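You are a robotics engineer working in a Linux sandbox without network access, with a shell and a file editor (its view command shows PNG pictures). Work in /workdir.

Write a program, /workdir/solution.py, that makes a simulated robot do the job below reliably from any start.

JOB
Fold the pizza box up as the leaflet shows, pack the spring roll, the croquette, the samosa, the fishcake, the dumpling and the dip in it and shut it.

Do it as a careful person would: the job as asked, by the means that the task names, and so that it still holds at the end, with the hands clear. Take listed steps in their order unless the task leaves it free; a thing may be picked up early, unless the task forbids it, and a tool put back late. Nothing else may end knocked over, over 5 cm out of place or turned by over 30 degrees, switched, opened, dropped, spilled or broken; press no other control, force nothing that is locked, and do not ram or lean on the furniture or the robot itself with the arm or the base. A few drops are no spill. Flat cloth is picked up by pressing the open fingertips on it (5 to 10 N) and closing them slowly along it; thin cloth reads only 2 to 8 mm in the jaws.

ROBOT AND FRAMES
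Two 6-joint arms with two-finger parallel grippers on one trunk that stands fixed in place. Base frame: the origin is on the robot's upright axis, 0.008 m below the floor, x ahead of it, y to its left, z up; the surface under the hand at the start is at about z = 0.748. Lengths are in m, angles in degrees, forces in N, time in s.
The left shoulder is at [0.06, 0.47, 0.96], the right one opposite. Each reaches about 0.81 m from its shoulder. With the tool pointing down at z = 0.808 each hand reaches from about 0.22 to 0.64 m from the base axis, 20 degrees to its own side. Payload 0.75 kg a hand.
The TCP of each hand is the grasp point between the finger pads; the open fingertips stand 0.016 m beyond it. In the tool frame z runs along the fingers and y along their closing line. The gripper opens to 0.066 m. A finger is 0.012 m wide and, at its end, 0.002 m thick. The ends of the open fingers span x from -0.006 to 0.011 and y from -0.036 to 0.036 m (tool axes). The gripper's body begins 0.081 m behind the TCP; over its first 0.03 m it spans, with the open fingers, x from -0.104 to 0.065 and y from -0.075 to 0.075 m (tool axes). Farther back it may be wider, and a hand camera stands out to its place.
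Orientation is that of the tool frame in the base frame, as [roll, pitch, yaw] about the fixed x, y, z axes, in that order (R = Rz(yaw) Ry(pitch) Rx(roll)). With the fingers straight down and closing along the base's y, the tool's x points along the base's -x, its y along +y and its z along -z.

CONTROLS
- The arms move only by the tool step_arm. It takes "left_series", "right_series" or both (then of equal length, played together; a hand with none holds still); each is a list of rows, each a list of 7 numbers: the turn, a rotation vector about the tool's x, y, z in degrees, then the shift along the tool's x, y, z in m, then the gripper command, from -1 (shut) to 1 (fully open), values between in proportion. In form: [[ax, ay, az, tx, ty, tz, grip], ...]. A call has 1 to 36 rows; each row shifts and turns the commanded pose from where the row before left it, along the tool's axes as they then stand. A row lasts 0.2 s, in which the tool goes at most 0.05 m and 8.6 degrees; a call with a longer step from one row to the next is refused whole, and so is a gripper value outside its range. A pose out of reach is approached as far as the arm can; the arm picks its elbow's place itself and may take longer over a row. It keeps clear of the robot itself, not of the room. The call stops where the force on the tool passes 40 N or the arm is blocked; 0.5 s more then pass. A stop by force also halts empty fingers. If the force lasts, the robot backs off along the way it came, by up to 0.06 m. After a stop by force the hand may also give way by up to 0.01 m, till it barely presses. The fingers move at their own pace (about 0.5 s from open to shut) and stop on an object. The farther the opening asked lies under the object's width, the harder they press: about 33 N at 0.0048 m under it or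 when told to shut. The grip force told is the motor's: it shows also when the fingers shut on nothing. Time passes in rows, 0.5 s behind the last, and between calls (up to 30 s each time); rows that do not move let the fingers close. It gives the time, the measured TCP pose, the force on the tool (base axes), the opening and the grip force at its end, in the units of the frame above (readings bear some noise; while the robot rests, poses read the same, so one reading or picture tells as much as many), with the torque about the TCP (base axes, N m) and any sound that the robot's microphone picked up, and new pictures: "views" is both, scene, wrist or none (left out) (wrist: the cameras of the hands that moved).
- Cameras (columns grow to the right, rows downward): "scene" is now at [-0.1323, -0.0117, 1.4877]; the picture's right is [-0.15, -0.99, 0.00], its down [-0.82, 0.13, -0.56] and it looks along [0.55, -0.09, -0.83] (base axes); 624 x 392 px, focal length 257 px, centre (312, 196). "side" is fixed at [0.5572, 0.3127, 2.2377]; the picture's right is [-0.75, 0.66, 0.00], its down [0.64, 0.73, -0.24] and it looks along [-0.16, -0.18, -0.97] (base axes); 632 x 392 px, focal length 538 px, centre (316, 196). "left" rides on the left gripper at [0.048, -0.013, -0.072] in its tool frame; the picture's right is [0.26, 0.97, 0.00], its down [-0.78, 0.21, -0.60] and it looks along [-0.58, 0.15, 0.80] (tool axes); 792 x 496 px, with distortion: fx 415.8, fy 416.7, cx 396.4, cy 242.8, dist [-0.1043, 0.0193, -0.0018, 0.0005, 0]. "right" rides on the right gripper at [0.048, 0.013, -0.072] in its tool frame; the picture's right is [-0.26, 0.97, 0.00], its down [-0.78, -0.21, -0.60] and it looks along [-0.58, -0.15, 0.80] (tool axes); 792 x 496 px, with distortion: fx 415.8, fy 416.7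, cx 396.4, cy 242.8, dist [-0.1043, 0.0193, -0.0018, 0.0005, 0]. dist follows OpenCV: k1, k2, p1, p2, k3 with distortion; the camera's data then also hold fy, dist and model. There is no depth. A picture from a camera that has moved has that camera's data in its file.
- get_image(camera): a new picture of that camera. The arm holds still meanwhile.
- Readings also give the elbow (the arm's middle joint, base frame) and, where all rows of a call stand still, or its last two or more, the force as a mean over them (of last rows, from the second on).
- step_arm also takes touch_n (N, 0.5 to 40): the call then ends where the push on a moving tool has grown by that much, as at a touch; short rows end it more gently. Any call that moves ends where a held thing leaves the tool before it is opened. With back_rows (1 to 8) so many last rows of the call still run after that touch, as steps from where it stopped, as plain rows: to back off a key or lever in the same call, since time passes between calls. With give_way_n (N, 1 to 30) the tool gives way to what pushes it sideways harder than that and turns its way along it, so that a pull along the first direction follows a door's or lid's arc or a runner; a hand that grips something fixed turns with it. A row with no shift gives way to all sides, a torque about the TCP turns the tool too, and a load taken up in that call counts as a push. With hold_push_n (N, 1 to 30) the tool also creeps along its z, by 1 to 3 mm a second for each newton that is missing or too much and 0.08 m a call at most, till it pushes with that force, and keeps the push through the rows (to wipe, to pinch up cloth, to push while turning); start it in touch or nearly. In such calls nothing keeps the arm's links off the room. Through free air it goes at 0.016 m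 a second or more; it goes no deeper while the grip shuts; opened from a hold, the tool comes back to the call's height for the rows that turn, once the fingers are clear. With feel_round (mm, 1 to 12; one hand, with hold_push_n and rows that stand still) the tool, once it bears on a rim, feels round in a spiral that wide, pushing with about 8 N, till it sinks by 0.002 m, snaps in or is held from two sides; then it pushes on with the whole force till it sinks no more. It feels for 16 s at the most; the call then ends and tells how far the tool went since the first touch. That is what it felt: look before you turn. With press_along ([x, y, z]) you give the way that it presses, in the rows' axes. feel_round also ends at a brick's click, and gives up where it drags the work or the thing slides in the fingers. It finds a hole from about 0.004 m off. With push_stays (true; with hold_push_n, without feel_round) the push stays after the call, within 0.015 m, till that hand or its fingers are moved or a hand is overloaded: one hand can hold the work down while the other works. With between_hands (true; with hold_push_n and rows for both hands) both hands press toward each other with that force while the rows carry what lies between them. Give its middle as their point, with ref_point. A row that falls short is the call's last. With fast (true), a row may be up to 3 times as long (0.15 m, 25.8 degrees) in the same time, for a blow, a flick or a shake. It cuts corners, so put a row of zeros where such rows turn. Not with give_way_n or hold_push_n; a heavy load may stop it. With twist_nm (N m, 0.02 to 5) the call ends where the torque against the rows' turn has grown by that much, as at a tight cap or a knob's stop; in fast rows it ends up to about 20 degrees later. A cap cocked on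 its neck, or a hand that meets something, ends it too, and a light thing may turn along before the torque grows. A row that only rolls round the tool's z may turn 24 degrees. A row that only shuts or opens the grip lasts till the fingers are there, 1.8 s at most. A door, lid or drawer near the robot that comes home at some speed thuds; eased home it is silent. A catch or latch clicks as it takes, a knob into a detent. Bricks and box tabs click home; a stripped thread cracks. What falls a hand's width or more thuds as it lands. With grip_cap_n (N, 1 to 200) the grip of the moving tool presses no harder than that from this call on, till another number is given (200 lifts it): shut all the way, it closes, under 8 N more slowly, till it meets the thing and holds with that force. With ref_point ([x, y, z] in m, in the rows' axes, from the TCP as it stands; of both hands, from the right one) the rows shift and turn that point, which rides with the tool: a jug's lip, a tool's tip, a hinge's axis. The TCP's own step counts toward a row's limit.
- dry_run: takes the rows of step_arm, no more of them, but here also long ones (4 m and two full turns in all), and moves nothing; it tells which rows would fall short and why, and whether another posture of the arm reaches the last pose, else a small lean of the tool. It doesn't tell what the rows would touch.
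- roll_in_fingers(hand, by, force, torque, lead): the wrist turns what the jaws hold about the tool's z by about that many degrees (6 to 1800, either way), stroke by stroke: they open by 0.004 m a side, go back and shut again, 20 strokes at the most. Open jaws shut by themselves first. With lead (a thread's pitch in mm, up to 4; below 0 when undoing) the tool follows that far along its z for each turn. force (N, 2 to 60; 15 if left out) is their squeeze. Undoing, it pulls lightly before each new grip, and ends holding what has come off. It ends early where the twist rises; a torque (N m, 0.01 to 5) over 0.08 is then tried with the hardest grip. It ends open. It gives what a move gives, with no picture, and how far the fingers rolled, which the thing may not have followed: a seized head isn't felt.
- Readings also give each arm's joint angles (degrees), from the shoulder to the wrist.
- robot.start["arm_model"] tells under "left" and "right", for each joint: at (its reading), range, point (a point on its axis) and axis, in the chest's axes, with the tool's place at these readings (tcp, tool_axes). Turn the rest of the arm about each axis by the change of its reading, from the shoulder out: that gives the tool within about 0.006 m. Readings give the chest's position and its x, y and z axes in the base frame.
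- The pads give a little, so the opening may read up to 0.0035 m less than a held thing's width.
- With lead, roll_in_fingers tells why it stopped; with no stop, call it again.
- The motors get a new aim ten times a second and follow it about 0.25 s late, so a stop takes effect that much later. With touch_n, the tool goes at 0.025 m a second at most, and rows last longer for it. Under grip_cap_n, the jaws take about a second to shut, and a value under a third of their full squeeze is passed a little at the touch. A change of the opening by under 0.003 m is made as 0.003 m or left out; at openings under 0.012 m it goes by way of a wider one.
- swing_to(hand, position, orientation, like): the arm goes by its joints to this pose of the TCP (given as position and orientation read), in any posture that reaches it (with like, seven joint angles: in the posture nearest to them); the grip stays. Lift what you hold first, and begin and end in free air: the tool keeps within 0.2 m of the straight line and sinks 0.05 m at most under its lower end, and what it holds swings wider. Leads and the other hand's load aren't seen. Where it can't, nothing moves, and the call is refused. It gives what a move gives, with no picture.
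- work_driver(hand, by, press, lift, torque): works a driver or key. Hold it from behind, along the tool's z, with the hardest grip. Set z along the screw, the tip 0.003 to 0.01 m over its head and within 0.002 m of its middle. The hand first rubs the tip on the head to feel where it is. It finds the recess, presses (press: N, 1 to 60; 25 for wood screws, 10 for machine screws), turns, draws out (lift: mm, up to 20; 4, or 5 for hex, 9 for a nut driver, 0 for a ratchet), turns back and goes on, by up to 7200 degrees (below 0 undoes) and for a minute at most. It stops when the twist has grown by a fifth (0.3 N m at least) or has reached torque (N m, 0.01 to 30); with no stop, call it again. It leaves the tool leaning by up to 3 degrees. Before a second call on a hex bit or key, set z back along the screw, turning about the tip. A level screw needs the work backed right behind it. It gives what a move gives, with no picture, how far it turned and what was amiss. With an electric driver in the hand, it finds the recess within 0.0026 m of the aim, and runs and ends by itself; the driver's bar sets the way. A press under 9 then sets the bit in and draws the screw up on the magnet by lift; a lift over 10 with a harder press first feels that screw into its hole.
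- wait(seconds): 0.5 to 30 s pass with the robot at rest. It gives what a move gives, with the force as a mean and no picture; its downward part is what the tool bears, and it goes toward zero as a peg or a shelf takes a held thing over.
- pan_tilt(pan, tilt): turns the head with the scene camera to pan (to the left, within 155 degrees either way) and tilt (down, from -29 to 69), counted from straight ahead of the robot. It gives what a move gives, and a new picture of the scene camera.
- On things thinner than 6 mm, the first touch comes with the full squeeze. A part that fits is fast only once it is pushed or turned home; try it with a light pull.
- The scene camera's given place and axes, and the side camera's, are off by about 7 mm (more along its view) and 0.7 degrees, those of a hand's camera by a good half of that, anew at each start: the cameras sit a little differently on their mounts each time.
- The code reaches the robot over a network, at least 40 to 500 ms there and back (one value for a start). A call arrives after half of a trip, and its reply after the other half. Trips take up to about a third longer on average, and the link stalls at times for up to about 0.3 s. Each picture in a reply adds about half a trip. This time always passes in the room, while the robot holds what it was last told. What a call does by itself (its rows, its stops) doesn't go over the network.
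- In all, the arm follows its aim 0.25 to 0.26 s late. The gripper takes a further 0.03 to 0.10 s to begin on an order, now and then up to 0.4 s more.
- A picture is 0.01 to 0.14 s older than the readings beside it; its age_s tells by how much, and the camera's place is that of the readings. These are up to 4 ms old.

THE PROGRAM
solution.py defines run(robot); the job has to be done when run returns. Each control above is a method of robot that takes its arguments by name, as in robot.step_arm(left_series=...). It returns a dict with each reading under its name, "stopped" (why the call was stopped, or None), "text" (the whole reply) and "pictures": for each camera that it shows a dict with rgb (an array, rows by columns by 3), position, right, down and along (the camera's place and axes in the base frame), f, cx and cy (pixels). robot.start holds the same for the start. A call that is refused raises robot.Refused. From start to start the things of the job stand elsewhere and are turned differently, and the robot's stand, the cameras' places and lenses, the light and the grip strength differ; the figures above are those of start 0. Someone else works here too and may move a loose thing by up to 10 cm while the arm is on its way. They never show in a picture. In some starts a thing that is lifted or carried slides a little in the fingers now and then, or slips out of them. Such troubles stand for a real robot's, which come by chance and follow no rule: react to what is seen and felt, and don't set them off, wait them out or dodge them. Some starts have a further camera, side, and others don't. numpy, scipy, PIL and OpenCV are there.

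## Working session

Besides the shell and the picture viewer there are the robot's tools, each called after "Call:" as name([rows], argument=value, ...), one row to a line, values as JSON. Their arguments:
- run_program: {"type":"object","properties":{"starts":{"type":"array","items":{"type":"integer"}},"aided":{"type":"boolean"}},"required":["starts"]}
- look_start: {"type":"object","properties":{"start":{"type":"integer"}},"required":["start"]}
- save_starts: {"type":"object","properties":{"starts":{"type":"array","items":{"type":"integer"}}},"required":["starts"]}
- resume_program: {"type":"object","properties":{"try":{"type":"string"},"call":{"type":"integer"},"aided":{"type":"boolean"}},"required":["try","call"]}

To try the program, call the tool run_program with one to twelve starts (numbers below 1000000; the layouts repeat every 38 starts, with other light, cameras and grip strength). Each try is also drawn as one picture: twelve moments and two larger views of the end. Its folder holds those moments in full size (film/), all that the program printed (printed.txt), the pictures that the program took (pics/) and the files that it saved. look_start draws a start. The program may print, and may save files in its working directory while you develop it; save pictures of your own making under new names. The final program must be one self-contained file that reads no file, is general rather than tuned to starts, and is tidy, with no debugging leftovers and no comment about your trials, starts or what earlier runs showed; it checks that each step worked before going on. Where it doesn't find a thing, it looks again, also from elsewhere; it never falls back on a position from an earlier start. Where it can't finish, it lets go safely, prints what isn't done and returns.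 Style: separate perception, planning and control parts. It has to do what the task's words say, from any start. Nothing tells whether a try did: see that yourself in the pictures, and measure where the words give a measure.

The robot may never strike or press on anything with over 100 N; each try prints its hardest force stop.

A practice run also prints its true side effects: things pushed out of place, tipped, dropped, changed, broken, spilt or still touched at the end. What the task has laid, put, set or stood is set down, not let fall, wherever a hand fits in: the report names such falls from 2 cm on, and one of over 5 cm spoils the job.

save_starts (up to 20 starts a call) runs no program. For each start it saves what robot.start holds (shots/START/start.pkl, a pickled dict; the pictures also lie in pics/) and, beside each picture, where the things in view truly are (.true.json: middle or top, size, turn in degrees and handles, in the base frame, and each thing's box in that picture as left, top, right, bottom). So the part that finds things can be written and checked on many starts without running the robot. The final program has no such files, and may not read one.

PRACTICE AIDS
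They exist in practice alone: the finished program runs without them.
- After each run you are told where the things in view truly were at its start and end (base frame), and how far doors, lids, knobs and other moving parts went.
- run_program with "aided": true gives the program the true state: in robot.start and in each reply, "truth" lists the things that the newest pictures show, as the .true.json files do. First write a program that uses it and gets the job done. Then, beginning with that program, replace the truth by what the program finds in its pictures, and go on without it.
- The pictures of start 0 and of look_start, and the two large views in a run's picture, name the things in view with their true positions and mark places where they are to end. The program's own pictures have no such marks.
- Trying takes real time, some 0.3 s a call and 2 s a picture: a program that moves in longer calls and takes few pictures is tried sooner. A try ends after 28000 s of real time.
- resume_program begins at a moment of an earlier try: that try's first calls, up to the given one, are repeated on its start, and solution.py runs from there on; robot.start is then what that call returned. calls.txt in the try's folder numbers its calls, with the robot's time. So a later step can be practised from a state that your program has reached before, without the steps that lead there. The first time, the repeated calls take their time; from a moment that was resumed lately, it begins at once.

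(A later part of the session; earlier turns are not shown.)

```bash
cd /workdir; cat src/e_arm.py
```

```text
# ===========================================================================
# Control: the arms
# ===========================================================================

JOINT_STIFFNESS = np.array([80, 220, 200, 80, 100, 20])  # N m a radian
MOST_ROWS = 36
MOST_TRIM = 3  # degrees
FULL_SQUEEZE = 200  # as a cap, this leaves the jaws all their strength
EMPTY_GAP = 0.0008  # jaws that read less than this hold nothing


class Rig:
    """The robot's arms and cameras, and its newest readings."""

    def __init__(self, robot):
        self.robot, self.reply, self.calibration = robot, robot.start, Calibration()
        self.arms = {side: Arm(self, side) for side in HANDS}
        self.clicks = 0

    def call(self, control, **arguments):
        try:
            reply = getattr(self.robot, control)(**arguments)
        except self.robot.Refused as refusal:
            raise Setback(f"the robot refused {control}: {refusal}") from refusal
        self.clicks += reply.get("heard", "").count("click")
        return reply

    def wait(self, seconds):
        self.reply = self.call("wait", seconds=seconds)

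    def views(self, cameras):
        self.wait(0.5)
        return [View(self.reply | self.call("get_image", camera=camera), camera, self.calibration) for camera in cameras]


class Arm:
    """Moves the true fingertips of one soft arm, allowing for sag, friction and wanted forces."""

    def __init__(self, rig, side):
        self.rig, self.side = rig, side
        self.trim = np.zeros(6)  # what is left of the following error, learnt on the way
        self.heading = np.zeros(6)  # the way each joint last turned, from -1 to 1
        self.force, self.finger = np.zeros(3), 0
        self.gap_asked = FULL_GAP
        self.carrying = False  # whether it matters if a thing leaves the jaws
        self.stops = 0
        self.goal = self.read()  # joint angles as they should read
        self.command = forward(side, self.goal + self.give(self.goal)[0]) @ inverse(TIP)
        if np.linalg.norm(step_of(DOWN @ self.command)[:3]) < 3:
            self.command[:3, :3] = DOWN[:3, :3]

    def read(self):
        return read_joints(self.rig.reply, self.side)

    @property
    def offsets(self):
        return self.rig.calibration.offsets[self.side]

    @property
    def joints(self):
        return self.goal + self.offsets

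    @property
    def aim(self):
        return forward(self.side, self.joints)

    @property
    def hand(self):
        return forward(self.side, self.read() + self.offsets)

    @property
    def gap(self):
        return self.rig.reply[f"{self.side}_finger_gap"]

    @property
    def balls(self):
        return arm_balls(self.side, self.joints, self.gap)

    def fingertip(self, finger):
        return place(self.hand @ shift(y=finger * self.gap / 2))

    def finger_toward(self, direction):
        return np.sign(self.aim[:3, 1] @ direction)

    def give(self, q):
        """Lead that each joint needs against the arm's weight, and against its friction."""
        elbow, wrist, hand = arm_chain(self.side, q)
        load = (8.7 * elbow + 8.9 * wrist + 2.9 * place(hand) - 20.5 * SHOULDER[self.side]) @ turn(Z, q[0])[:3, 0]
        return np.array([0, 0.4 - 0.24 * load, -0.3, 0, 0, 0]), np.array([0.33, 0.11 * abs(load), 0.42, 0.05, 0.07, 0.3])

    def rows_to(self, q):
        """Rows that bring the read joint angles to q while the fingertips exert the present force."""
        self.heading = np.clip(self.heading + (q - self.goal) / 0.25, -1, 1)
        self.goal = q
        sag, friction = self.give(q)
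        lead = friction * self.heading
        if self.force.any():
            points = place(forward(self.side, q + np.eye(7, 6) / 100) @ shift(y=self.finger * self.gap / 2))
            push = np.degrees((points[:6] - points[6]) @ self.force / np.radians(0.01) / JOINT_STIFFNESS)
            lead = push + np.where(lead * push < 0, lead * np.exp(-(push / friction) ** 2), lead)
        rows, ahead = [], np.minimum(q + sag + lead + self.trim, JOINT_STOPS)
        for pose in between(self.command, forward(self.side, ahead) @ inverse(TIP), 0.049, 8.5):
            rows.append([*step_of(inverse(self.command) @ pose).tolist(), 2 * self.gap_asked / FULL_GAP - 1])
            self.command = pose
        return rows

    def follow(self, path, gap=None, squeeze=None, push=None, finger=None):
        """Goes through true joint angles.

        The jaws go to the gap with the squeeze (N) at most. The push (N, base axes) is built up on the way,
        at the finger on that side of the tool's y axis or, with 0, at both. What is left out stays as it was.
        """
        self.gap_asked = self.gap_asked if gap is None else float(np.clip(gap, 0, FULL_GAP))
        self.finger = self.finger if finger is None else finger
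        options = {} if squeeze is None else {"grip_cap_n": float(squeeze)}
        steps = list(zip(path, np.linspace(self.force, self.force if push is None else push, len(path) + 1)[1:]))
        while steps:
            rows, sources, start = [], [], self.command
            for i, (q, self.force) in enumerate(steps):
                rows += self.rows_to(q - self.offsets)
                sources += [i] * (len(rows) - len(sources))
                if len(rows) > MOST_ROWS - 4:
                    break
            self.rig.reply = reply = self.rig.call("step_arm", **{f"{self.side}_series": rows}, **options)
            trouble = reply["stopped"]
            if not trouble:
                steps = steps[sources[self.rows_run(start, rows) - 1] + 1:]
                continue
            self.take_stock()
            if self.carrying or "left the tool" not in trouble:
                self.force, self.stops = np.zeros(3), self.stops + 1
                raise Setback(f"the {self.side} arm was {trouble}")
            steps = steps[sources[min(int(re.search(r"row (\d+)", trouble)[1]), len(rows)) - 1]:]

    def rows_run(self, start, rows):
        """How many rows were run: one that falls short is its call's last, and the command stays where it got to."""
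        note = self.rig.reply.get(f"{self.side} hand out of reach, approached as far as the arm can", "")
        shortfall = re.search(r"row (\d+):.*? short by ([\d.]+) m and ([\d.]+) degrees", note)
        if not shortfall:
            return len(rows)
        *whole, last = np.array(rows)[:int(shortfall[1]), :6]
        length = np.linalg.norm(last[3:]) + np.linalg.norm(last[:3]) / 1000
        missing = float(shortfall[2]) + float(shortfall[3]) / 1000
        self.command = reduce(np.matmul, map(step_pose, [*whole, last * max(1 - missing / (length + 1e-9), 0)]), start)
        return len(whole) + 1

    def take_stock(self):
        """At a stop the robot commands the pose that it measures, from which the shoulder then sags."""
        self.goal = self.read()
        self.command = forward(self.side, self.goal + self.give(self.goal)[0] * (0, 0.68, 0, 0, 0, 0)) @ inverse(TIP)
        self.trim = np.zeros(6)

    def take_bearings(self):
        """Learns the following error in free air. One that is too large for sag means that a command was cut short."""
        self.trim += self.goal - self.read()
        if abs(self.trim).max() > MOST_TRIM:
            sag, friction = self.give(self.read())
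            self.command = forward(self.side, self.read() + sag + friction * self.heading) @ inverse(TIP)
            self.trim = np.zeros(6)

    def move(self, *poses, metres=0.02, degrees=5, **options):
        """Goes straight from pose to pose, by at most the given metres and degrees a row."""
        steps = [step for pair in zip((self.aim, *poses), poses) for step in between(*pair, metres, degrees)]
        path = joints_for(self.side, np.array(steps))
        if joint_margin(path - self.offsets).min() < -4:
            raise Setback(f"a pose is out of the {self.side} arm's reach")
        self.follow(path, **options)

    def back_off(self, distance, **options):
        self.move(self.aim @ shift(z=-distance), **options)

    def stay(self, rows=3, **options):
        self.follow([self.joints] * rows, **options)

    @property
    def lag(self):
        return np.linalg.norm(place(self.hand) - place(self.aim))

    def is_held_up(self, by):
        return place(self.hand)[2] > place(self.aim)[2] + by

    @property
    def bearing(self):
        """With how many newtons the hand seems to rest on something."""
        return self.rig.reply[f"{self.side}_wrist_force"][2]

    def ease_off(self, bearing):
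        for _ in range(5):
            if self.bearing > bearing:
                self.move(shift(z=0.001) @ self.aim)

    def settle(self, within=0.0015, bearing=25):
        """Takes up the following error, unless the hand turns out to rest on something."""
        trim, first_lag = self.trim, self.lag
        for _ in range(4):
            if self.lag < within or self.bearing > bearing:
                break
            lag = self.goal - self.read()
            self.trim = np.clip(self.trim + lag * [0.8, 0.8, 0.8, 0.5, 0.5, 0.5], -MOST_TRIM, MOST_TRIM)
            self.heading = np.clip(self.heading + lag / 0.15, -1, 1)
            self.stay(1)
        if self.lag > max(0.75 * first_lag, within, 0.003):
            dbg('blocked settle',mm(first_lag),mm(self.lag)) #DBG
            self.trim = trim

    def press(self, push, finger=0):
        """Builds up a push on what the fingertips touch, at the depth where they are found to bear."""
        self.stay(push=0.4 * push, finger=finger)
        short = (self.fingertip(finger) - place(self.aim @ shift(y=finger * self.gap / 2))) @ unit(push)
        self.move(*[shift(*short * unit(push)) @ self.aim] * 3, push=push)
        missing = (push + self.rig.reply[f"{self.side}_wrist_force"]) @ unit(push)
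        if missing > 3:
            self.stay(push=push + missing * unit(push))

    def shut(self, squeeze):
        """Closes the jaws till they come to rest."""
        for _ in range(6):
            before = self.gap
            self.stay(4, gap=0, squeeze=squeeze)
            if self.gap < CARD or self.gap > before - 0.0005:
                return

    def grip_card(self):
        self.shut(FULL_SQUEEZE)
        if not EMPTY_GAP < self.gap < 0.012:
            raise Setback(f"the {self.side} hand missed the card")

    def let_go(self, gap):
        """Stops pushing before the jaws open, so that the fingers neither jump nor drag."""
        if self.force.any():
            self.move(*[shift(z=0.003) @ self.aim] * 2, push=0)
        self.stay(gap=gap)
```

```bash
cd /workdir; cat src/a_geom.py src/b_model.py
```

```text
"""Folds a flat pizza box blank, packs six foods in it and shuts it.

The parts, in this order: geometry, models of the robot and the things,
perception, planning, and control (one arm, then the job).
"""

import re
from collections import namedtuple
from contextlib import suppress
from functools import cache, cached_property, partial, reduce
from itertools import combinations, product

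import cv2
import numpy as np
from scipy.ndimage import distance_transform_edt, label, map_coordinates
from scipy.optimize import least_squares
from scipy.signal import fftconvolve
from scipy.sparse.csgraph import shortest_path
from scipy.spatial import ConvexHull
from scipy.spatial.distance import cdist
from scipy.spatial.transform import Rotation


class Setback(Exception):
    """Something could not be found, planned or done."""


# ===========================================================================
# Geometry (metres and degrees; poses are 4 x 4 matrices or stacks of them)
# ===========================================================================

X, Y, Z = np.eye(3)
SAME = np.eye(4)


def unit(v):
    v = np.asarray(v, float)
    return v / np.maximum(np.linalg.norm(v, axis=-1, keepdims=True), 1e-12)


def shift(x=0.0, y=0.0, z=0.0):
    pose = np.tile(SAME, np.broadcast(x, y, z).shape + (1, 1))
    pose[..., 0, 3], pose[..., 1, 3], pose[..., 2, 3] = x, y, z
    return pose


def turn(axis, degrees):
    x, y, z = axis
    cross = np.array([[0, -z, y, 0], [z, 0, -x, 0], [-y, x, 0, 0], [0, 0, 0, 0]])
    angle = np.radians(np.asarray(degrees, float))[..., None, None]
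    return SAME + np.sin(angle) * cross + (1 - np.cos(angle)) * (cross @ cross)


def flat_pose(x, y, z, yaw):
    return shift(x, y, z) @ turn(Z, yaw)


def step_pose(step):
    """Pose from a rotation vector and a shift."""
    pose = shift(*step[3:])
    pose[:3, :3] = cv2.Rodrigues(np.radians(step[:3]))[0]
    return pose


def step_of(pose):
    return np.r_[Rotation.from_matrix(pose[:3, :3]).as_rotvec(degrees=True), pose[:3, 3]]


def axes(z, x):
    """Orientation with the given z axis whose x axis lies nearest to the given one."""
    z = unit(z)
    x = unit(x - z * np.dot(x, z))
    pose = SAME.copy()
    pose[:3, :3] = np.column_stack([x, np.cross(z, x), z])
    return pose


def inverse(pose):
    return np.linalg.inv(pose)


def place(pose):
    return pose[..., :3, 3]


def yaw_of(pose):
    return np.degrees(np.arctan2(pose[..., 1, 0], pose[..., 0, 0]))


def apply(pose, points):
    """Takes rows of points from a frame to its parent."""
    return np.asarray(points, float) @ pose[..., :3, :3].swapaxes(-1, -2) + pose[..., None, :3, 3]


def between(start, end, metres, degrees):
    """Poses after start up to end, no farther apart than the given shift and turn."""
    step = step_of(inverse(start) @ end)
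    count = int(np.ceil(max(np.linalg.norm(step[3:]) / metres, np.linalg.norm(step[:3]) / degrees, 1)))
    return [start @ step_pose(step * (i + 1) / count) for i in range(count)]


def is_near(pose, other, metres=0.02, degrees=8):
    return len(between(pose, other, metres, degrees)) == 1


def rectangle(x, y):
    return np.array([(x, -y), (x, y), (-x, y), (-x, -y)])


def circle(radius, corners=12):
    angles = np.arange(corners) * 2 * np.pi / corners
    return radius * np.column_stack([np.cos(angles), np.sin(angles)])


def at_height(outline, z):
    return np.column_stack([outline, np.full(len(outline), z)])


def rim_of(outline, spacing):
    """Points along the sides of an anticlockwise outline, and the outward direction at each."""
    points, outward = [], []
    corners = at_height(outline, 0)
    for a, b in zip(corners, np.roll(corners, -1, 0)):
        count = int(np.linalg.norm(b - a) / spacing)
        points += [a + (b - a) * (i + 0.5) / count for i in range(count)]
        outward += [np.cross(unit(b - a), Z)] * count
    return np.reshape(points, (-1, 3)), np.reshape(outward, (-1, 3))


class Solid:
    """A convex body, given by the planes of its faces."""

    def __init__(self, planes):
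        self.planes = planes

    @classmethod
    def prism(cls, outline, low, high):
        hull = ConvexHull(np.vstack([at_height(outline, low), at_height(outline, high)]))
        return cls(np.unique(hull.equations.round(7) + 0.0, axis=0))

    def at(self, frame):
        return Solid(self.planes @ inverse(frame))

    def heights(self, points):
        """How far the points lie above each face; the first axis counts the faces."""
        flat = self.planes[:, :3] @ points.reshape(-1, 3).T + self.planes[:, 3:]
        return flat.reshape(-1, *points.shape[:-1])

    def distance(self, points):
        return self.heights(points).max(0)

    def hit(self, origin, rays):
        """How far along each unit ray from the origin the body is met."""
        closing = -self.planes[:, :3] @ rays.T
        closing[abs(closing) < 1e-12] = 1e-12
        crossing = self.heights(origin[None]) / closing
        enters = np.where(closing > 0, crossing, 0).max(0)
        leaves = np.where(closing < 0, crossing, np.inf).min(0)
        return np.where((enters < leaves) & (leaves > 0), enters, np.inf)


def depth_behind(solids, origin, points):
    """How far behind each point the line of sight first meets a solid; negative where the point is hidden."""
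    ranges = np.linalg.norm(points - origin, axis=1)
    rays = (points - origin) / ranges[:, None]
    return np.min([solid.hit(origin, rays) for solid in solids], axis=0) - ranges


# ===========================================================================
# Model: the robot
# ===========================================================================
# Hand poses are those of the point midway between the fingertips, with the tool's axes.

HANDS = ("left", "right")
OTHER = {"left": "right", "right": "left"}
SIGN = {"left": 1, "right": -1, "near": -1, "far": 1}
SHOULDER = {side: np.array([0.06, 0.47 * SIGN[side], 0.96]) for side in HANDS}
UPPER_ARM, FOREARM = np.array([0.0595, 0, 0.3]), 0.3
CROOK = np.degrees(np.arctan2(UPPER_ARM[0], UPPER_ARM[2]))
TIP = shift(0.0027, 0, 0.016)  # the fingertips in the tool frame
WRIST_TO_TIP = shift(z=0.1997) @ TIP
FULL_GAP = 0.066
DOWN = turn(Y, 180)
JOINT_LOW = np.array([-170, -100, CROOK + 12, -170, 10, -174])  # short of the stops and of singular postures
JOINT_HIGH = np.array([170, 69.5, 172, 170, 125, 174])
JOINT_STOPS = np.array([174.5, 69.8, 177, 174.5, 125.7, 174.5])
CAMERA_MOUNT = {side: shift(0.0457, -0.0127 * SIGN[side], -0.0885)
                @ axes((-0.5767, 0.1527 * SIGN[side], 0.8026), np.array([0.2559 * SIGN[side], 0.9667, 0]))
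                for side in HANDS}

# Balls (x, y, z, radius) that fill the hand; those of a finger ride on its jaw.
FINGER_BALLS = np.array([(0, 0.001, -0.003, 0.003), (0, 0.002, -0.015, 0.006)] + [
    (s * x, y, z, r) for s in (1, -1)
    for x, y, z, r in ((0.007, 0.005, -0.03, 0.007), (0.011, 0.01, -0.046, 0.009), (0.015, 0.015, -0.066, 0.013))])
HAND_BALLS = np.vstack([
    FINGER_BALLS, FINGER_BALLS * [1, -1, 1, 1],
    [(x, s * y, z, 0.014) for x in (-0.012, 0.012) for s in (1, -1) for y, z in ((0.025, -0.1), (0.064, -0.108))],
    [(0.051, 0.012, -0.101, 0.013), (0.051, -0.012, -0.101, 0.013), (-0.092, 0, -0.136, 0.03),
     (-0.02, 0, -0.136, 0.033), (0, 0, -0.175, 0.043), (0, 0, -0.216, 0.04)]])
BALL_JAW = np.r_[np.repeat([0.5, -0.5], len(FINGER_BALLS)), np.zeros(len(HAND_BALLS) - 2 * len(FINGER_BALLS))]
LINK_SHARES = np.linspace(0, 1, 7)[1:, None]
BALL_RADII = np.r_[HAND_BALLS[:, 3], np.full(2 * len(LINK_SHARES), 0.042)]

PLATFORM = Solid.prism([(-0.18, 0.77), (0.18, 0.77), (0.18, 0.809), (0.179, 0.81), (-0.18, 0.81)], -0.62, 0.62).at(turn(X, 90))
ROBOT_BODY = [PLATFORM] + [Solid.prism(circle(radius, 8) + SHOULDER[side][:2], 0.8, top)
                           for side in HANDS for radius, top in ((0.105, 0.9), (0.06, 1.0))]


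def arm_chain(side, q):
    """Elbow, wrist and hand pose at the joint angles q."""
    q = np.moveaxis(q, -1, 0)
    elbow = shift(*SHOULDER[side]) @ turn(Z, q[0]) @ turn(Y, q[1]) @ shift(*UPPER_ARM)
    wrist = elbow @ turn(Y, q[2]) @ shift(z=FOREARM)
    return place(elbow), place(wrist), wrist @ turn(Z, q[3]) @ turn(Y, q[4]) @ turn(Z, q[5]) @ WRIST_TO_TIP


def forward(side, q):
    return arm_chain(side, q)[2]


def joints_for(side, hand):
    """Elbow-up joint angles for a hand pose; beyond its reach the elbow comes out overstretched."""
    x, y, z = np.moveaxis(place(hand @ inverse(WRIST_TO_TIP)) - SHOULDER[side], -1, 0)
    upper = np.linalg.norm(UPPER_ARM)
    cosine = (x * x + y * y + z * z - upper ** 2 - FOREARM ** 2) / (2 * upper * FOREARM)
    bend = np.arccos(np.clip(cosine, -1, 1)) - np.arccosh(np.maximum(cosine, 1))
    lean = np.arctan2(np.hypot(x, y), z) - np.arctan2(FOREARM * np.sin(bend), upper + FOREARM * np.cos(bend))
    waist, lean, bend = np.degrees([np.arctan2(y, x), lean, bend])
    m = turn(Y, -lean - bend) @ turn(Z, -waist) @ hand
    wrist = np.degrees([np.arctan2(m[..., 1, 2], m[..., 0, 2]), np.arccos(np.clip(m[..., 2, 2], -1, 1)),
                        np.arctan2(m[..., 2, 1], -m[..., 2, 0])])
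    return np.stack([waist, lean - CROOK, bend + CROOK, *wrist], -1)


def hand_balls(hand, gap):
    return apply(hand, HAND_BALLS[:, :3] + np.multiply.outer(gap, BALL_JAW)[..., None] * Y)


def arm_balls(side, q, gap):
    """Middles of the balls of BALL_RADII: hand, forearm and upper arm."""
    elbow, wrist, hand = arm_chain(side, q)
    links = [a[..., None, :] + LINK_SHARES * (b - a)[..., None, :] for a, b in ((wrist, elbow), (elbow, SHOULDER[side]))]
    return np.concatenate([hand_balls(hand, gap), *links], -2)


def read_joints(reply, side):
    """Joint angles that go with the hand pose which the motors report."""
    roll, pitch, yaw = reply[f"{side}_orientation"]
    return joints_for(side, flat_pose(*reply[f"{side}_position"], yaw) @ turn(Y, pitch) @ turn(X, roll) @ TIP)


# ===========================================================================
# Model: the box
# ===========================================================================
# The box frame lies in the middle of the floor panel, half way through the card, with y
# toward the lid and x away from the robot. Outlines are given as on the flat blank.

CARD = 0.003
HALF_WIDTH, HALF_LENGTH, WALL_HEIGHT = 0.1015, 0.1067, 0.0514
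Panel = namedtuple("Panel", "parent crease width outline solid")


def box_panels():
    panels = {}

    def add(name, parent, crease, outward, outline):
        outline = np.array(outline)[ConvexHull(outline).vertices]
        panels[name] = Panel(parent, shift(*crease) @ axes(Z, outward), ((outline - crease) @ outward[:2]).max(),
                             outline, Solid.prism(outline, -CARD / 2, CARD / 2))

    def across(name, parent, outward, inner, outer):
        add(name, parent, (0, inner[1]), outward, [(s * x, y) for x, y in (inner, outer) for s in (1, -1)])

    across("floor", None, Y, (HALF_WIDTH, -HALF_LENGTH), (HALF_WIDTH, HALF_LENGTH))
    across("front wall", "floor", -Y, (0.103, -HALF_LENGTH), (0.103, -0.1578))
    across("wall top", "front wall", -Y, (0.103, -0.1578), (0.0985, -0.1644))
    across("inner wall", "wall top", -Y, (0.0985, -0.1644), (0.0965, -0.2127))
    across("back wall", "floor", Y, (0.102, HALF_LENGTH), (0.102, 0.158))
    across("lid", "back wall", Y, (0.0965, 0.158), (0.0965, 0.36))
    across("lid flap", "lid", Y, (0.093, 0.36), (0.083, 0.403))
    for name in "near", "far":
        s = np.array([SIGN[name], 1])
        add(f"{name} tab", "inner wall", s * (0.056, -0.2127), -Y,
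            s * [(0.038, -0.2127), (0.041, -0.2155), (0.072, -0.2155), (0.075, -0.2127)])
        add(f"{name} side", "floor", s * (HALF_WIDTH, 0), s[0] * X,
            s * [(HALF_WIDTH, -0.1032), (0.1529, -0.1032), (0.1529, 0.1032), (HALF_WIDTH, 0.1032)])
        for end, e in ("front", s * (1, -1)), ("back", s):
            add(f"{name} {end} ear", f"{name} side", e * (0.1285, 0.1032), e[1] * Y,
                e * [(0.1055, 0.1032), (0.1515, 0.1032), (0.1515, 0.1415), (0.142, 0.1612), (0.1055, 0.1612)])
        add(f"{name} wing", "lid", s * (0.0965, 0.273), s[0] * X,
            s * [(0.0965, 0.163), (0.113, 0.1695), (0.122, 0.178), (0.132, 0.193), (0.141, 0.21),
                 (0.141, 0.337), (0.0965, 0.3535)])
    return panels


PANELS = box_panels()
BLANK_OUTLINES = [panel.outline for panel in PANELS.values()]
SIDES = ("near side", "far side")
EARS = ("near front ear", "far front ear", "near back ear", "far back ear")
FRONT = ("front wall", "wall top", "inner wall")
BACK = ("back wall", "lid")
LID = (*BACK, "lid flap")
WINGS = ("far wing", "near wing")


def carried_by(names):
    """The named panels and all that hang on them."""
    found = set(names)
    for name, panel in PANELS.items():
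        if panel.parent in found:
            found.add(name)
    return found


class Box:
    """Where the box is and how far each panel is folded at its crease."""

    def __init__(self, frame, angles=None):
        self.frame = frame
        self.angles = dict.fromkeys(PANELS, 0.0) | (angles or {})

    def folded(self, angles):
        return Box(self.frame, self.angles | angles)

    def placed(self, frame):
        return Box(frame, self.angles)

    def crease(self, name, angle):
        """Frame in the middle of a crease: x runs out along the panel when folded by the angle, z is its inner face."""
        panel = PANELS[name]
        return self.panel_frame(panel.parent) @ panel.crease @ turn(-Y, angle)

    def panel_frame(self, name):
        """Takes a panel's points from the flat blank to the base frame."""
        if name == "floor":
            return self.frame
        return self.crease(name, self.angles[name]) @ inverse(PANELS[name].crease)

    @cached_property
    def frames(self):
        return np.stack(np.broadcast_arrays(*[self.panel_frame(name) for name in PANELS]), -3)

    @property
    def centre_of_mass(self):
        middles = [apply(frame, at_height(outline, 0)).mean(0) for frame, outline in zip(self.frames, BLANK_OUTLINES)]
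        return np.average(middles, axis=0, weights=[ConvexHull(outline).volume for outline in BLANK_OUTLINES])

    @cached_property
    def solids(self):
        return [panel.solid.at(frame) for panel, frame in zip(PANELS.values(), self.frames)]


# ===========================================================================
# Model: the other things (frames on the surface that they stand on)
# ===========================================================================

BOARD_OUTLINE, BOARD_HEIGHT = rectangle(0.095, 0.155), 0.01
BOARD = Solid.prism(BOARD_OUTLINE, -0.05, BOARD_HEIGHT)

# The leaflet is a tent. Its frame lies in the middle of the printed face's foot, with x into the tent.
LEAFLET = Solid.prism([(0, 0), (0.193, 0), (0.0965, 0.265)], -0.21, 0.21).at(turn(X, 90))
LEAFLET_FACE = turn(Y, 20) @ axes(-X, -Y)
LEAFLET_PICTURES = [rectangle(0.0358, 0.0358) + (0.0998, 0.0493),
                    np.array([(-0.0903, 0.0135), (-0.0447, 0.0505), (-0.0443, 0.0675), (-0.108, 0.0935),
                              (-0.154, 0.058), (-0.1545, 0.0405)]),
                    np.array([(0.153, 0.1265), (0.1875, 0.1515), (0.138, 0.1705), (0.1015, 0.1455)])]


# A food's outline and height, the share of its height where it is widest, its colour (red over blue and over green,
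# as logarithms, against the table's), the turn after which it looks the same, the turn from one good grip to the next,
# the jaws' gap in such a grip, and its place in the box.
Food = namedtuple("Food", "outline height widest tint period grip_step gap slot")


def rounded_bar(length, width):
    ends = circle(width / 2) @ turn(Z, 15)[:2, :2] * (0.6, 1.035)
    return ends + np.sign(ends) * (length / 2 - 0.29 * width, 0)


def rounded_triangle(radius):
    return circle(radius, 9)[:, ::-1] * np.tile([[1], [0.67], [0.67]], (3, 1))


FOODS = {
    "spring roll": Food(rounded_bar(0.085, 0.027), 0.024, 0.5, (0.8, 0.31), 180, 180, 0.023, (-0.052, 0.035)),
    "croquette": Food(rounded_bar(0.056, 0.029), 0.026, 0.5, (1.0, 0.43), 180, 180, 0.028, (0.052, 0.02)),
    "samosa": Food(rounded_triangle(0.0305), 0.02, 0.5, (0.8, 0.24), 120, 60, 0.048, (0.004, 0.056)),
    "fishcake": Food(circle(0.0245), 0.018, 0.5, (0.8, 0.34), 1, 30, 0.046, (0.0, -0.004)),
    "dumpling": Food(circle(0.0225), 0.026, 0.45, (0.04, 0.0), 1, 30, 0.036, (0.038, -0.046)),
    "dip": Food(circle(0.0225), 0.031, 1.0, (-0.12, 0.0), 1, 30, 0.038, (-0.038, -0.046)),
}
FOOD_SOLIDS = {name: Solid.prism(food.outline, -0.02, food.height) for name, food in FOODS.items()}


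class World:
    """What is known of the things on the table."""

    def __init__(self, box, board, leaflet):
        self.box, self.board, self.leaflet = box, board, leaflet
        self.foods = {}  # frames by name
        self.table_map = None

    @property
    def table_height(self):
        return self.board[2, 3]

    def solids(self):
        return self.box.solids + [FOOD_SOLIDS[name].at(frame) for name, frame in self.foods.items()]

    def in_box(self, frame):
        return all(abs(place(inverse(self.box.frame) @ frame)[:2]) < HALF_WIDTH)

    def on_surface(self, frame):
        """The frame brought to the height of what lies under it."""
        on_board = all(abs(place(inverse(self.board) @ frame)[:2]) < BOARD_OUTLINE.max(0))
        return shift(z=self.table_height + (BOARD_HEIGHT if on_board else CARD * self.in_box(frame)) - frame[2, 3]) @ frame

    def update_box(self, box):
        """What lies in the box has moved with it."""
        motion = box.frame @ inverse(self.box.frame)
        self.foods |= {name: motion @ frame for name, frame in self.foods.items() if self.in_box(frame)}
        self.box = box
```

```bash
cd /workdir; cat src/d_zfood.py src/i_food.py src/y_run.py
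```

```text
# ===========================================================================
# Planning: taking the foods to the box
# ===========================================================================

CARRY_HEIGHT = 0.07  # of a food's underside over the table
FOOD_HOVER = shift(0.022, 0, -0.075)  # from a grip to where the hand's camera sees the whole food
Stage = namedtuple("Stage", "merit side grip goal")  # the hand's pose in the food's frame, and the food's next frame


def width_of(name):
    return np.ptp(FOODS[name].outline[:, 1])


def grips_on(name):
    """Hand poses in a food's frame, and the merit of each: the more upright the better."""
    step, height = FOODS[name].grip_step, np.clip(FOODS[name].height / 2, 0.01, 0.012)
    turns = product(range(0, 360, step), (0, -15, 15, -25, 25, -33, 33), (0, -15, 15, -28, 28) if step == 180 else [0])
    yaw, pitch, roll = np.transpose([angles for angles in turns if np.hypot(*angles[1:]) < 34])
    poses = flat_pose(0, 0, height, yaw) @ turn(Y, pitch) @ turn(X, roll) @ DOWN @ shift(z=0.0065 - abs(roll) / 20000)
    return poses, 1 - (pitch / 55) ** 2 - (roll / 40) ** 2


def carry_path(world, start, goal):
    """A food's frames on its level way from over the start to over the goal."""
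    start, goal = [shift(z=world.table_height + CARRY_HEIGHT - frame[2, 3]) @ frame for frame in (start, goal)]
    return np.array([start, *between(start, goal, 0.02, 6)])


class FoodPlanner:
    """Finds the hand, the grip and the place for one food's next move."""

    def __init__(self, planner, name):
        self.planner, self.world, self.name = planner, planner.world, name
        self.grips, self.grip_merits = grips_on(name)
        self.others = [FOOD_SOLIDS[other].at(frame) for other, frame in self.world.foods.items() if other != name]
        self.things = [(LEAFLET.at(self.world.leaflet), 0.015)]
        self.things += [(solid, -0.005) for solid in self.others + self.world.box.solids[1:]]

    def ease(self, side, poses):
        poses = np.stack([poses, poses @ FOOD_HOVER, shift(z=CARRY_HEIGHT) @ poses])
        ease = np.zeros(poses.shape[1:-2])
        able = joint_margin(joints_for(side, poses)).min(0) > 0
        if able.any():
            ease[able] = self.planner.ease(side, poses[:, able], width_of(self.name) + 0.008, self.things).min(0)
        return np.where(ease > 0.2, np.minimum(ease, 0.7), 0)

    def can_carry(self, side, grip, start, goal):
        q = joints_for(side, carry_path(self.world, start, goal) @ grip) - self.planner.calibration.offsets[side]
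        return joint_margin(q).min() > 0 and abs(np.diff(q, axis=0)).max() < 40

    def free(self, frames):
        """Those of the frames at which the food touches no other."""
        rim = apply(frames, np.vstack([rim_of(FOODS[self.name].outline, 0.004)[0], np.zeros(3)]))
        return frames[np.min([solid.distance(rim).min(-1) for solid in self.others + ROBOT_BODY], axis=0) > 0.003]

    def best_stage(self, start, goals):
        stages = []
        for side in HANDS:
            merits = self.ease(side, start @ self.grips) * self.grip_merits
            grips = self.grips[merits > 0]
            merits = self.ease(side, goals[:, None] @ grips) * merits[merits > 0]
            merits *= 1 - abs(yaw_of(inverse(start) @ goals))[:, None] / 900
            stages += [Stage(merits[i, j], side, grips[j], goals[i]) for i, j in np.argwhere(merits > 0)]
        stages.sort(key=lambda stage: -stage.merit)
        return next((stage for stage in stages if self.can_carry(stage.side, stage.grip, start, stage.goal)), None)

    def slots(self):
        """The food's frames at its place in the box or, if that is taken, at the nearest free one."""
        slot = np.array(FOODS[self.name].slot)
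        yaws = (90, 270) if FOODS[self.name].period == 180 else range(0, 360, 30)
        for spot in [slot, *sorted(product(np.linspace(-0.05, 0.05, 11), repeat=2), key=lambda s: np.linalg.norm(s - slot))]:
            frames = self.free(self.world.box.frame @ flat_pose(*spot, CARD / 2, yaws))
            if len(frames):
                return frames
        raise Setback(f"there is no room for the {self.name} in the box")

    def is_home(self):
        return np.linalg.norm(place(self.world.foods[self.name]) - place(self.slots()[0])) < 0.02

    def halfway_places(self):
        """Places on the board or in the box where one hand can leave the food for the other, the likeliest first."""
        spots = [self.world.board @ shift(x, y, BOARD_HEIGHT)
                 for x, y in product(np.linspace(-0.06, 0.06, 5), np.linspace(-0.12, 0.12, 9))]
        spots += [self.world.box.frame @ shift(x, y, CARD / 2) for x, y in product((-0.04, 0), (-0.04, -0.01))]
        spots.sort(key=lambda spot: max(np.linalg.norm(place(spot) - SHOULDER[side]) for side in HANDS))
        places = [self.free(spot @ turn(Z, range(0, 360, 30))) for spot in spots]
        return [frames for frames in places if len(frames)][:12]

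    def next_stage(self):
        """The move to the food's slot or, if no hand can make that, to a place from which one can."""
        start, slots = self.world.foods[self.name], self.slots()
        stage = self.best_stage(start, slots)
        for frames in [] if stage else self.halfway_places():
            onward = [self.best_stage(frame, slots) is not None for frame in frames]
            stage = self.best_stage(start, frames[onward])
            if stage:
                break
        if stage is None:
            raise Setback(f"no hand can take the {self.name} to the box")
        return stage


# ===========================================================================
# Control: packing
# ===========================================================================

FOOD_SQUEEZE = 4  # N; soft food keeps a dent from 7 N on
LIGHT_TOUCH = 7  # N; a fingertip that bears harder on the board sticks there under so soft a squeeze


def bring_box_near(bench):
    raise_back_wall(bench)
    bench.release_hold()
    tasks = [closing_task(*rounded_angles(bench.box, LID)), *[reach_task(food.slot) for food in reversed(FOODS.values())]]
    bench.move_box(tasks)


def sight_food(bench, arm, name):
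    """Finds a food precisely from close above; tells whether it lies where it was thought to, else forgets its place."""
    world = bench.world
    expected, period = world.foods.pop(name), FOODS[name].period
    found = find_foods(bench.rig.views([arm.side]), [name], place(expected), 0, expected[2, 3], world.solids()).get(name)
    if found is None or np.linalg.norm(place(found) - place(expected)) > 0.02:
        return False
    turned = (yaw_of(found) - yaw_of(expected) + period / 2) % period - period / 2
    world.foods[name] = flat_pose(*place(found), yaw_of(expected) + turned)
    return abs(turned) < 12


def seek_food(bench, name):
    """Looks over the board, the box and the table round them, from more and more places, till the food is found."""
    world, arm = bench.world, bench.arms["right"]
    bench.rest(bench.arms["left"])
    ends = apply(world.board, [(0, -0.08, 0), (0, 0.08, 0)])
    middle = (place(world.board) + place(bench.box.frame)) / 2
    search = partial(find_foods, middle=middle, reach=0.33, height=world.table_height + BOARD_HEIGHT / 2)
    stances, views = [arm.joints], bench.rig.views(HANDS)
    for targets in [middle], ends, [place(bench.box.frame), middle], [*ends, place(bench.box.frame)]:
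        for target in targets:
            for q in most_varied(bench.viewpoints(arm, [target], 0.3, (-35, -15, 5)), stances, 1):
                stances.append(q)
                bench.travel(arm, forward(arm.side, q), FULL_GAP)
                views += bench.rig.views([arm.side])
        found = search(views, [name], solids=world.solids())
        if found:
            break
    found = found or search(views, FOODS, solids=bench.box.solids)
    world.foods |= {food: world.on_surface(frame) for food, frame in found.items()}
    if name not in found:
        raise Setback(f"the {name} was not found")


def pick(arm, name, pose):
    """Takes a food softly; tells whether it sits well in the jaws."""
    arm.move(pose @ shift(z=-0.04), gap=width_of(name) + 0.018)
    arm.settle()
    arm.move(pose, metres=0.008)
    dbg('pick lag',mm(place(arm.hand)-place(pose))) #DBG
    if not arm.is_held_up(0.007):
        arm.settle(0.002, LIGHT_TOUCH)
        arm.ease_off(LIGHT_TOUCH)
        arm.stay(4, gap=0, squeeze=FOOD_SQUEEZE)
        arm.shut(FOOD_SQUEEZE)
        fsnap(arm,name) #DBG
        if -0.005 < arm.gap - FOODS[name].gap < 0.008:
            return True
    arm.let_go(width_of(name) + 0.018)
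    arm.back_off(0.07)
    return False


def set_down(arm, pose):
    arm.move(shift(z=0.012) @ pose, metres=0.012)
    arm.settle(0.003)
    arm.move(shift(z=0.001) @ pose, metres=0.004)
    dbg('place lag',mm(place(arm.hand)-place(arm.aim)),'g%.1f'%(arm.gap*1e3)) #DBG
    arm.carrying = False
    arm.stay(4, gap=arm.gap + 0.012)
    arm.back_off(0.055, metres=0.012)
    arm.move(pose @ FOOD_HOVER, gap=FULL_GAP)


def carry(world, arm, name, stage):
    """Takes the held food to the stage's goal; if it slips out or the arm is held up, its place is left unknown."""
    start = world.foods.pop(name)
    path = carry_path(world, start, stage.goal) @ stage.grip
    arm.carrying = True
    try:
        arm.move(path[0], metres=0.012)
        arm.take_bearings()
        arm.move(*path[1:], path[-1], shift(z=0.024) @ stage.goal @ stage.grip, degrees=6)
        set_down(arm, stage.goal @ stage.grip)
        world.foods[name] = stage.goal
    except Setback:
        arm.carrying = False
        arm.move(*[shift(z=path[0, 2, 3] - arm.aim[2, 3]) @ arm.aim] * 5)
        if abs(arm.gap - FOODS[name].gap) < 0.008:
            arm.move(path[0])
            set_down(arm, start @ stage.grip)


def pack(bench, name):
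    world = bench.world

    def is_packed():
        return name in world.foods and FoodPlanner(bench.planner, name).is_home()

    for _ in attempts(is_packed, f"the {name} did not get into the box", 8):
        if name not in world.foods:
            seek_food(bench, name)
            continue
        stage = FoodPlanner(bench.planner, name).next_stage()
        dbg('stage',name,stage.side,'tilt',round(np.degrees(np.arccos(-stage.grip[2,2]))),'merit %.2f'%stage.merit,mm(place(world.foods[name])),'->',mm(place(stage.goal))) #DBG
        arm = bench.arms[stage.side]
        bench.rest(bench.arms[OTHER[stage.side]])
        bench.travel(arm, world.foods[name] @ stage.grip @ FOOD_HOVER, FULL_GAP)
        if sight_food(bench, arm, name) and pick(arm, name, world.foods[name] @ stage.grip):
            carry(world, arm, name, stage)
            if name in world.foods:
                sight_food(bench, arm, name)
            bench.look(arm)


# ===========================================================================
# Control: the whole job
# ===========================================================================

STEPS = [("find the things", Bench.survey), ("fold the sides up", fold_sides), ("fold the ears in", fold_ears),
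         ("roll the front wall over", fold_front), ("raise the back wall", raise_back_wall),
         ("fold the wings in", fold_wings), ("fold the lid flap in", fold_flap),
         ("bring the box to the board", bring_box_near),
         *[(f"pack the {name}", partial(pack, name=name)) for name in FOODS], ("shut the box", shut_box)]


def see_through(bench, text, step):
    """Does a step; after a setback the hands let go, look again and try anew. Tells whether the step got done."""
    for looker in None, *HANDS * 4:
        try:
            if step is Bench.survey:
                bench.rest_arms()
            elif looker:
                bench.stand_back(bench.arms[looker])
            step(bench)
            return True
        except (Setback, ValueError) as setback:
            print(f"Trying to {text}: {setback}")
            exc(setback) #DBG
            bench.let_go()
    return False


def run(robot):
    bench = Bench(robot)
    steps = list(STEPS)
    while steps and see_through(bench, *steps[0]):
        steps.pop(0)
    with suppress(Setback):
        bench.rest_arms()
    print("Not done: " + "; ".join(text for text, _ in steps) if steps else "The box is folded, packed and shut.")
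```

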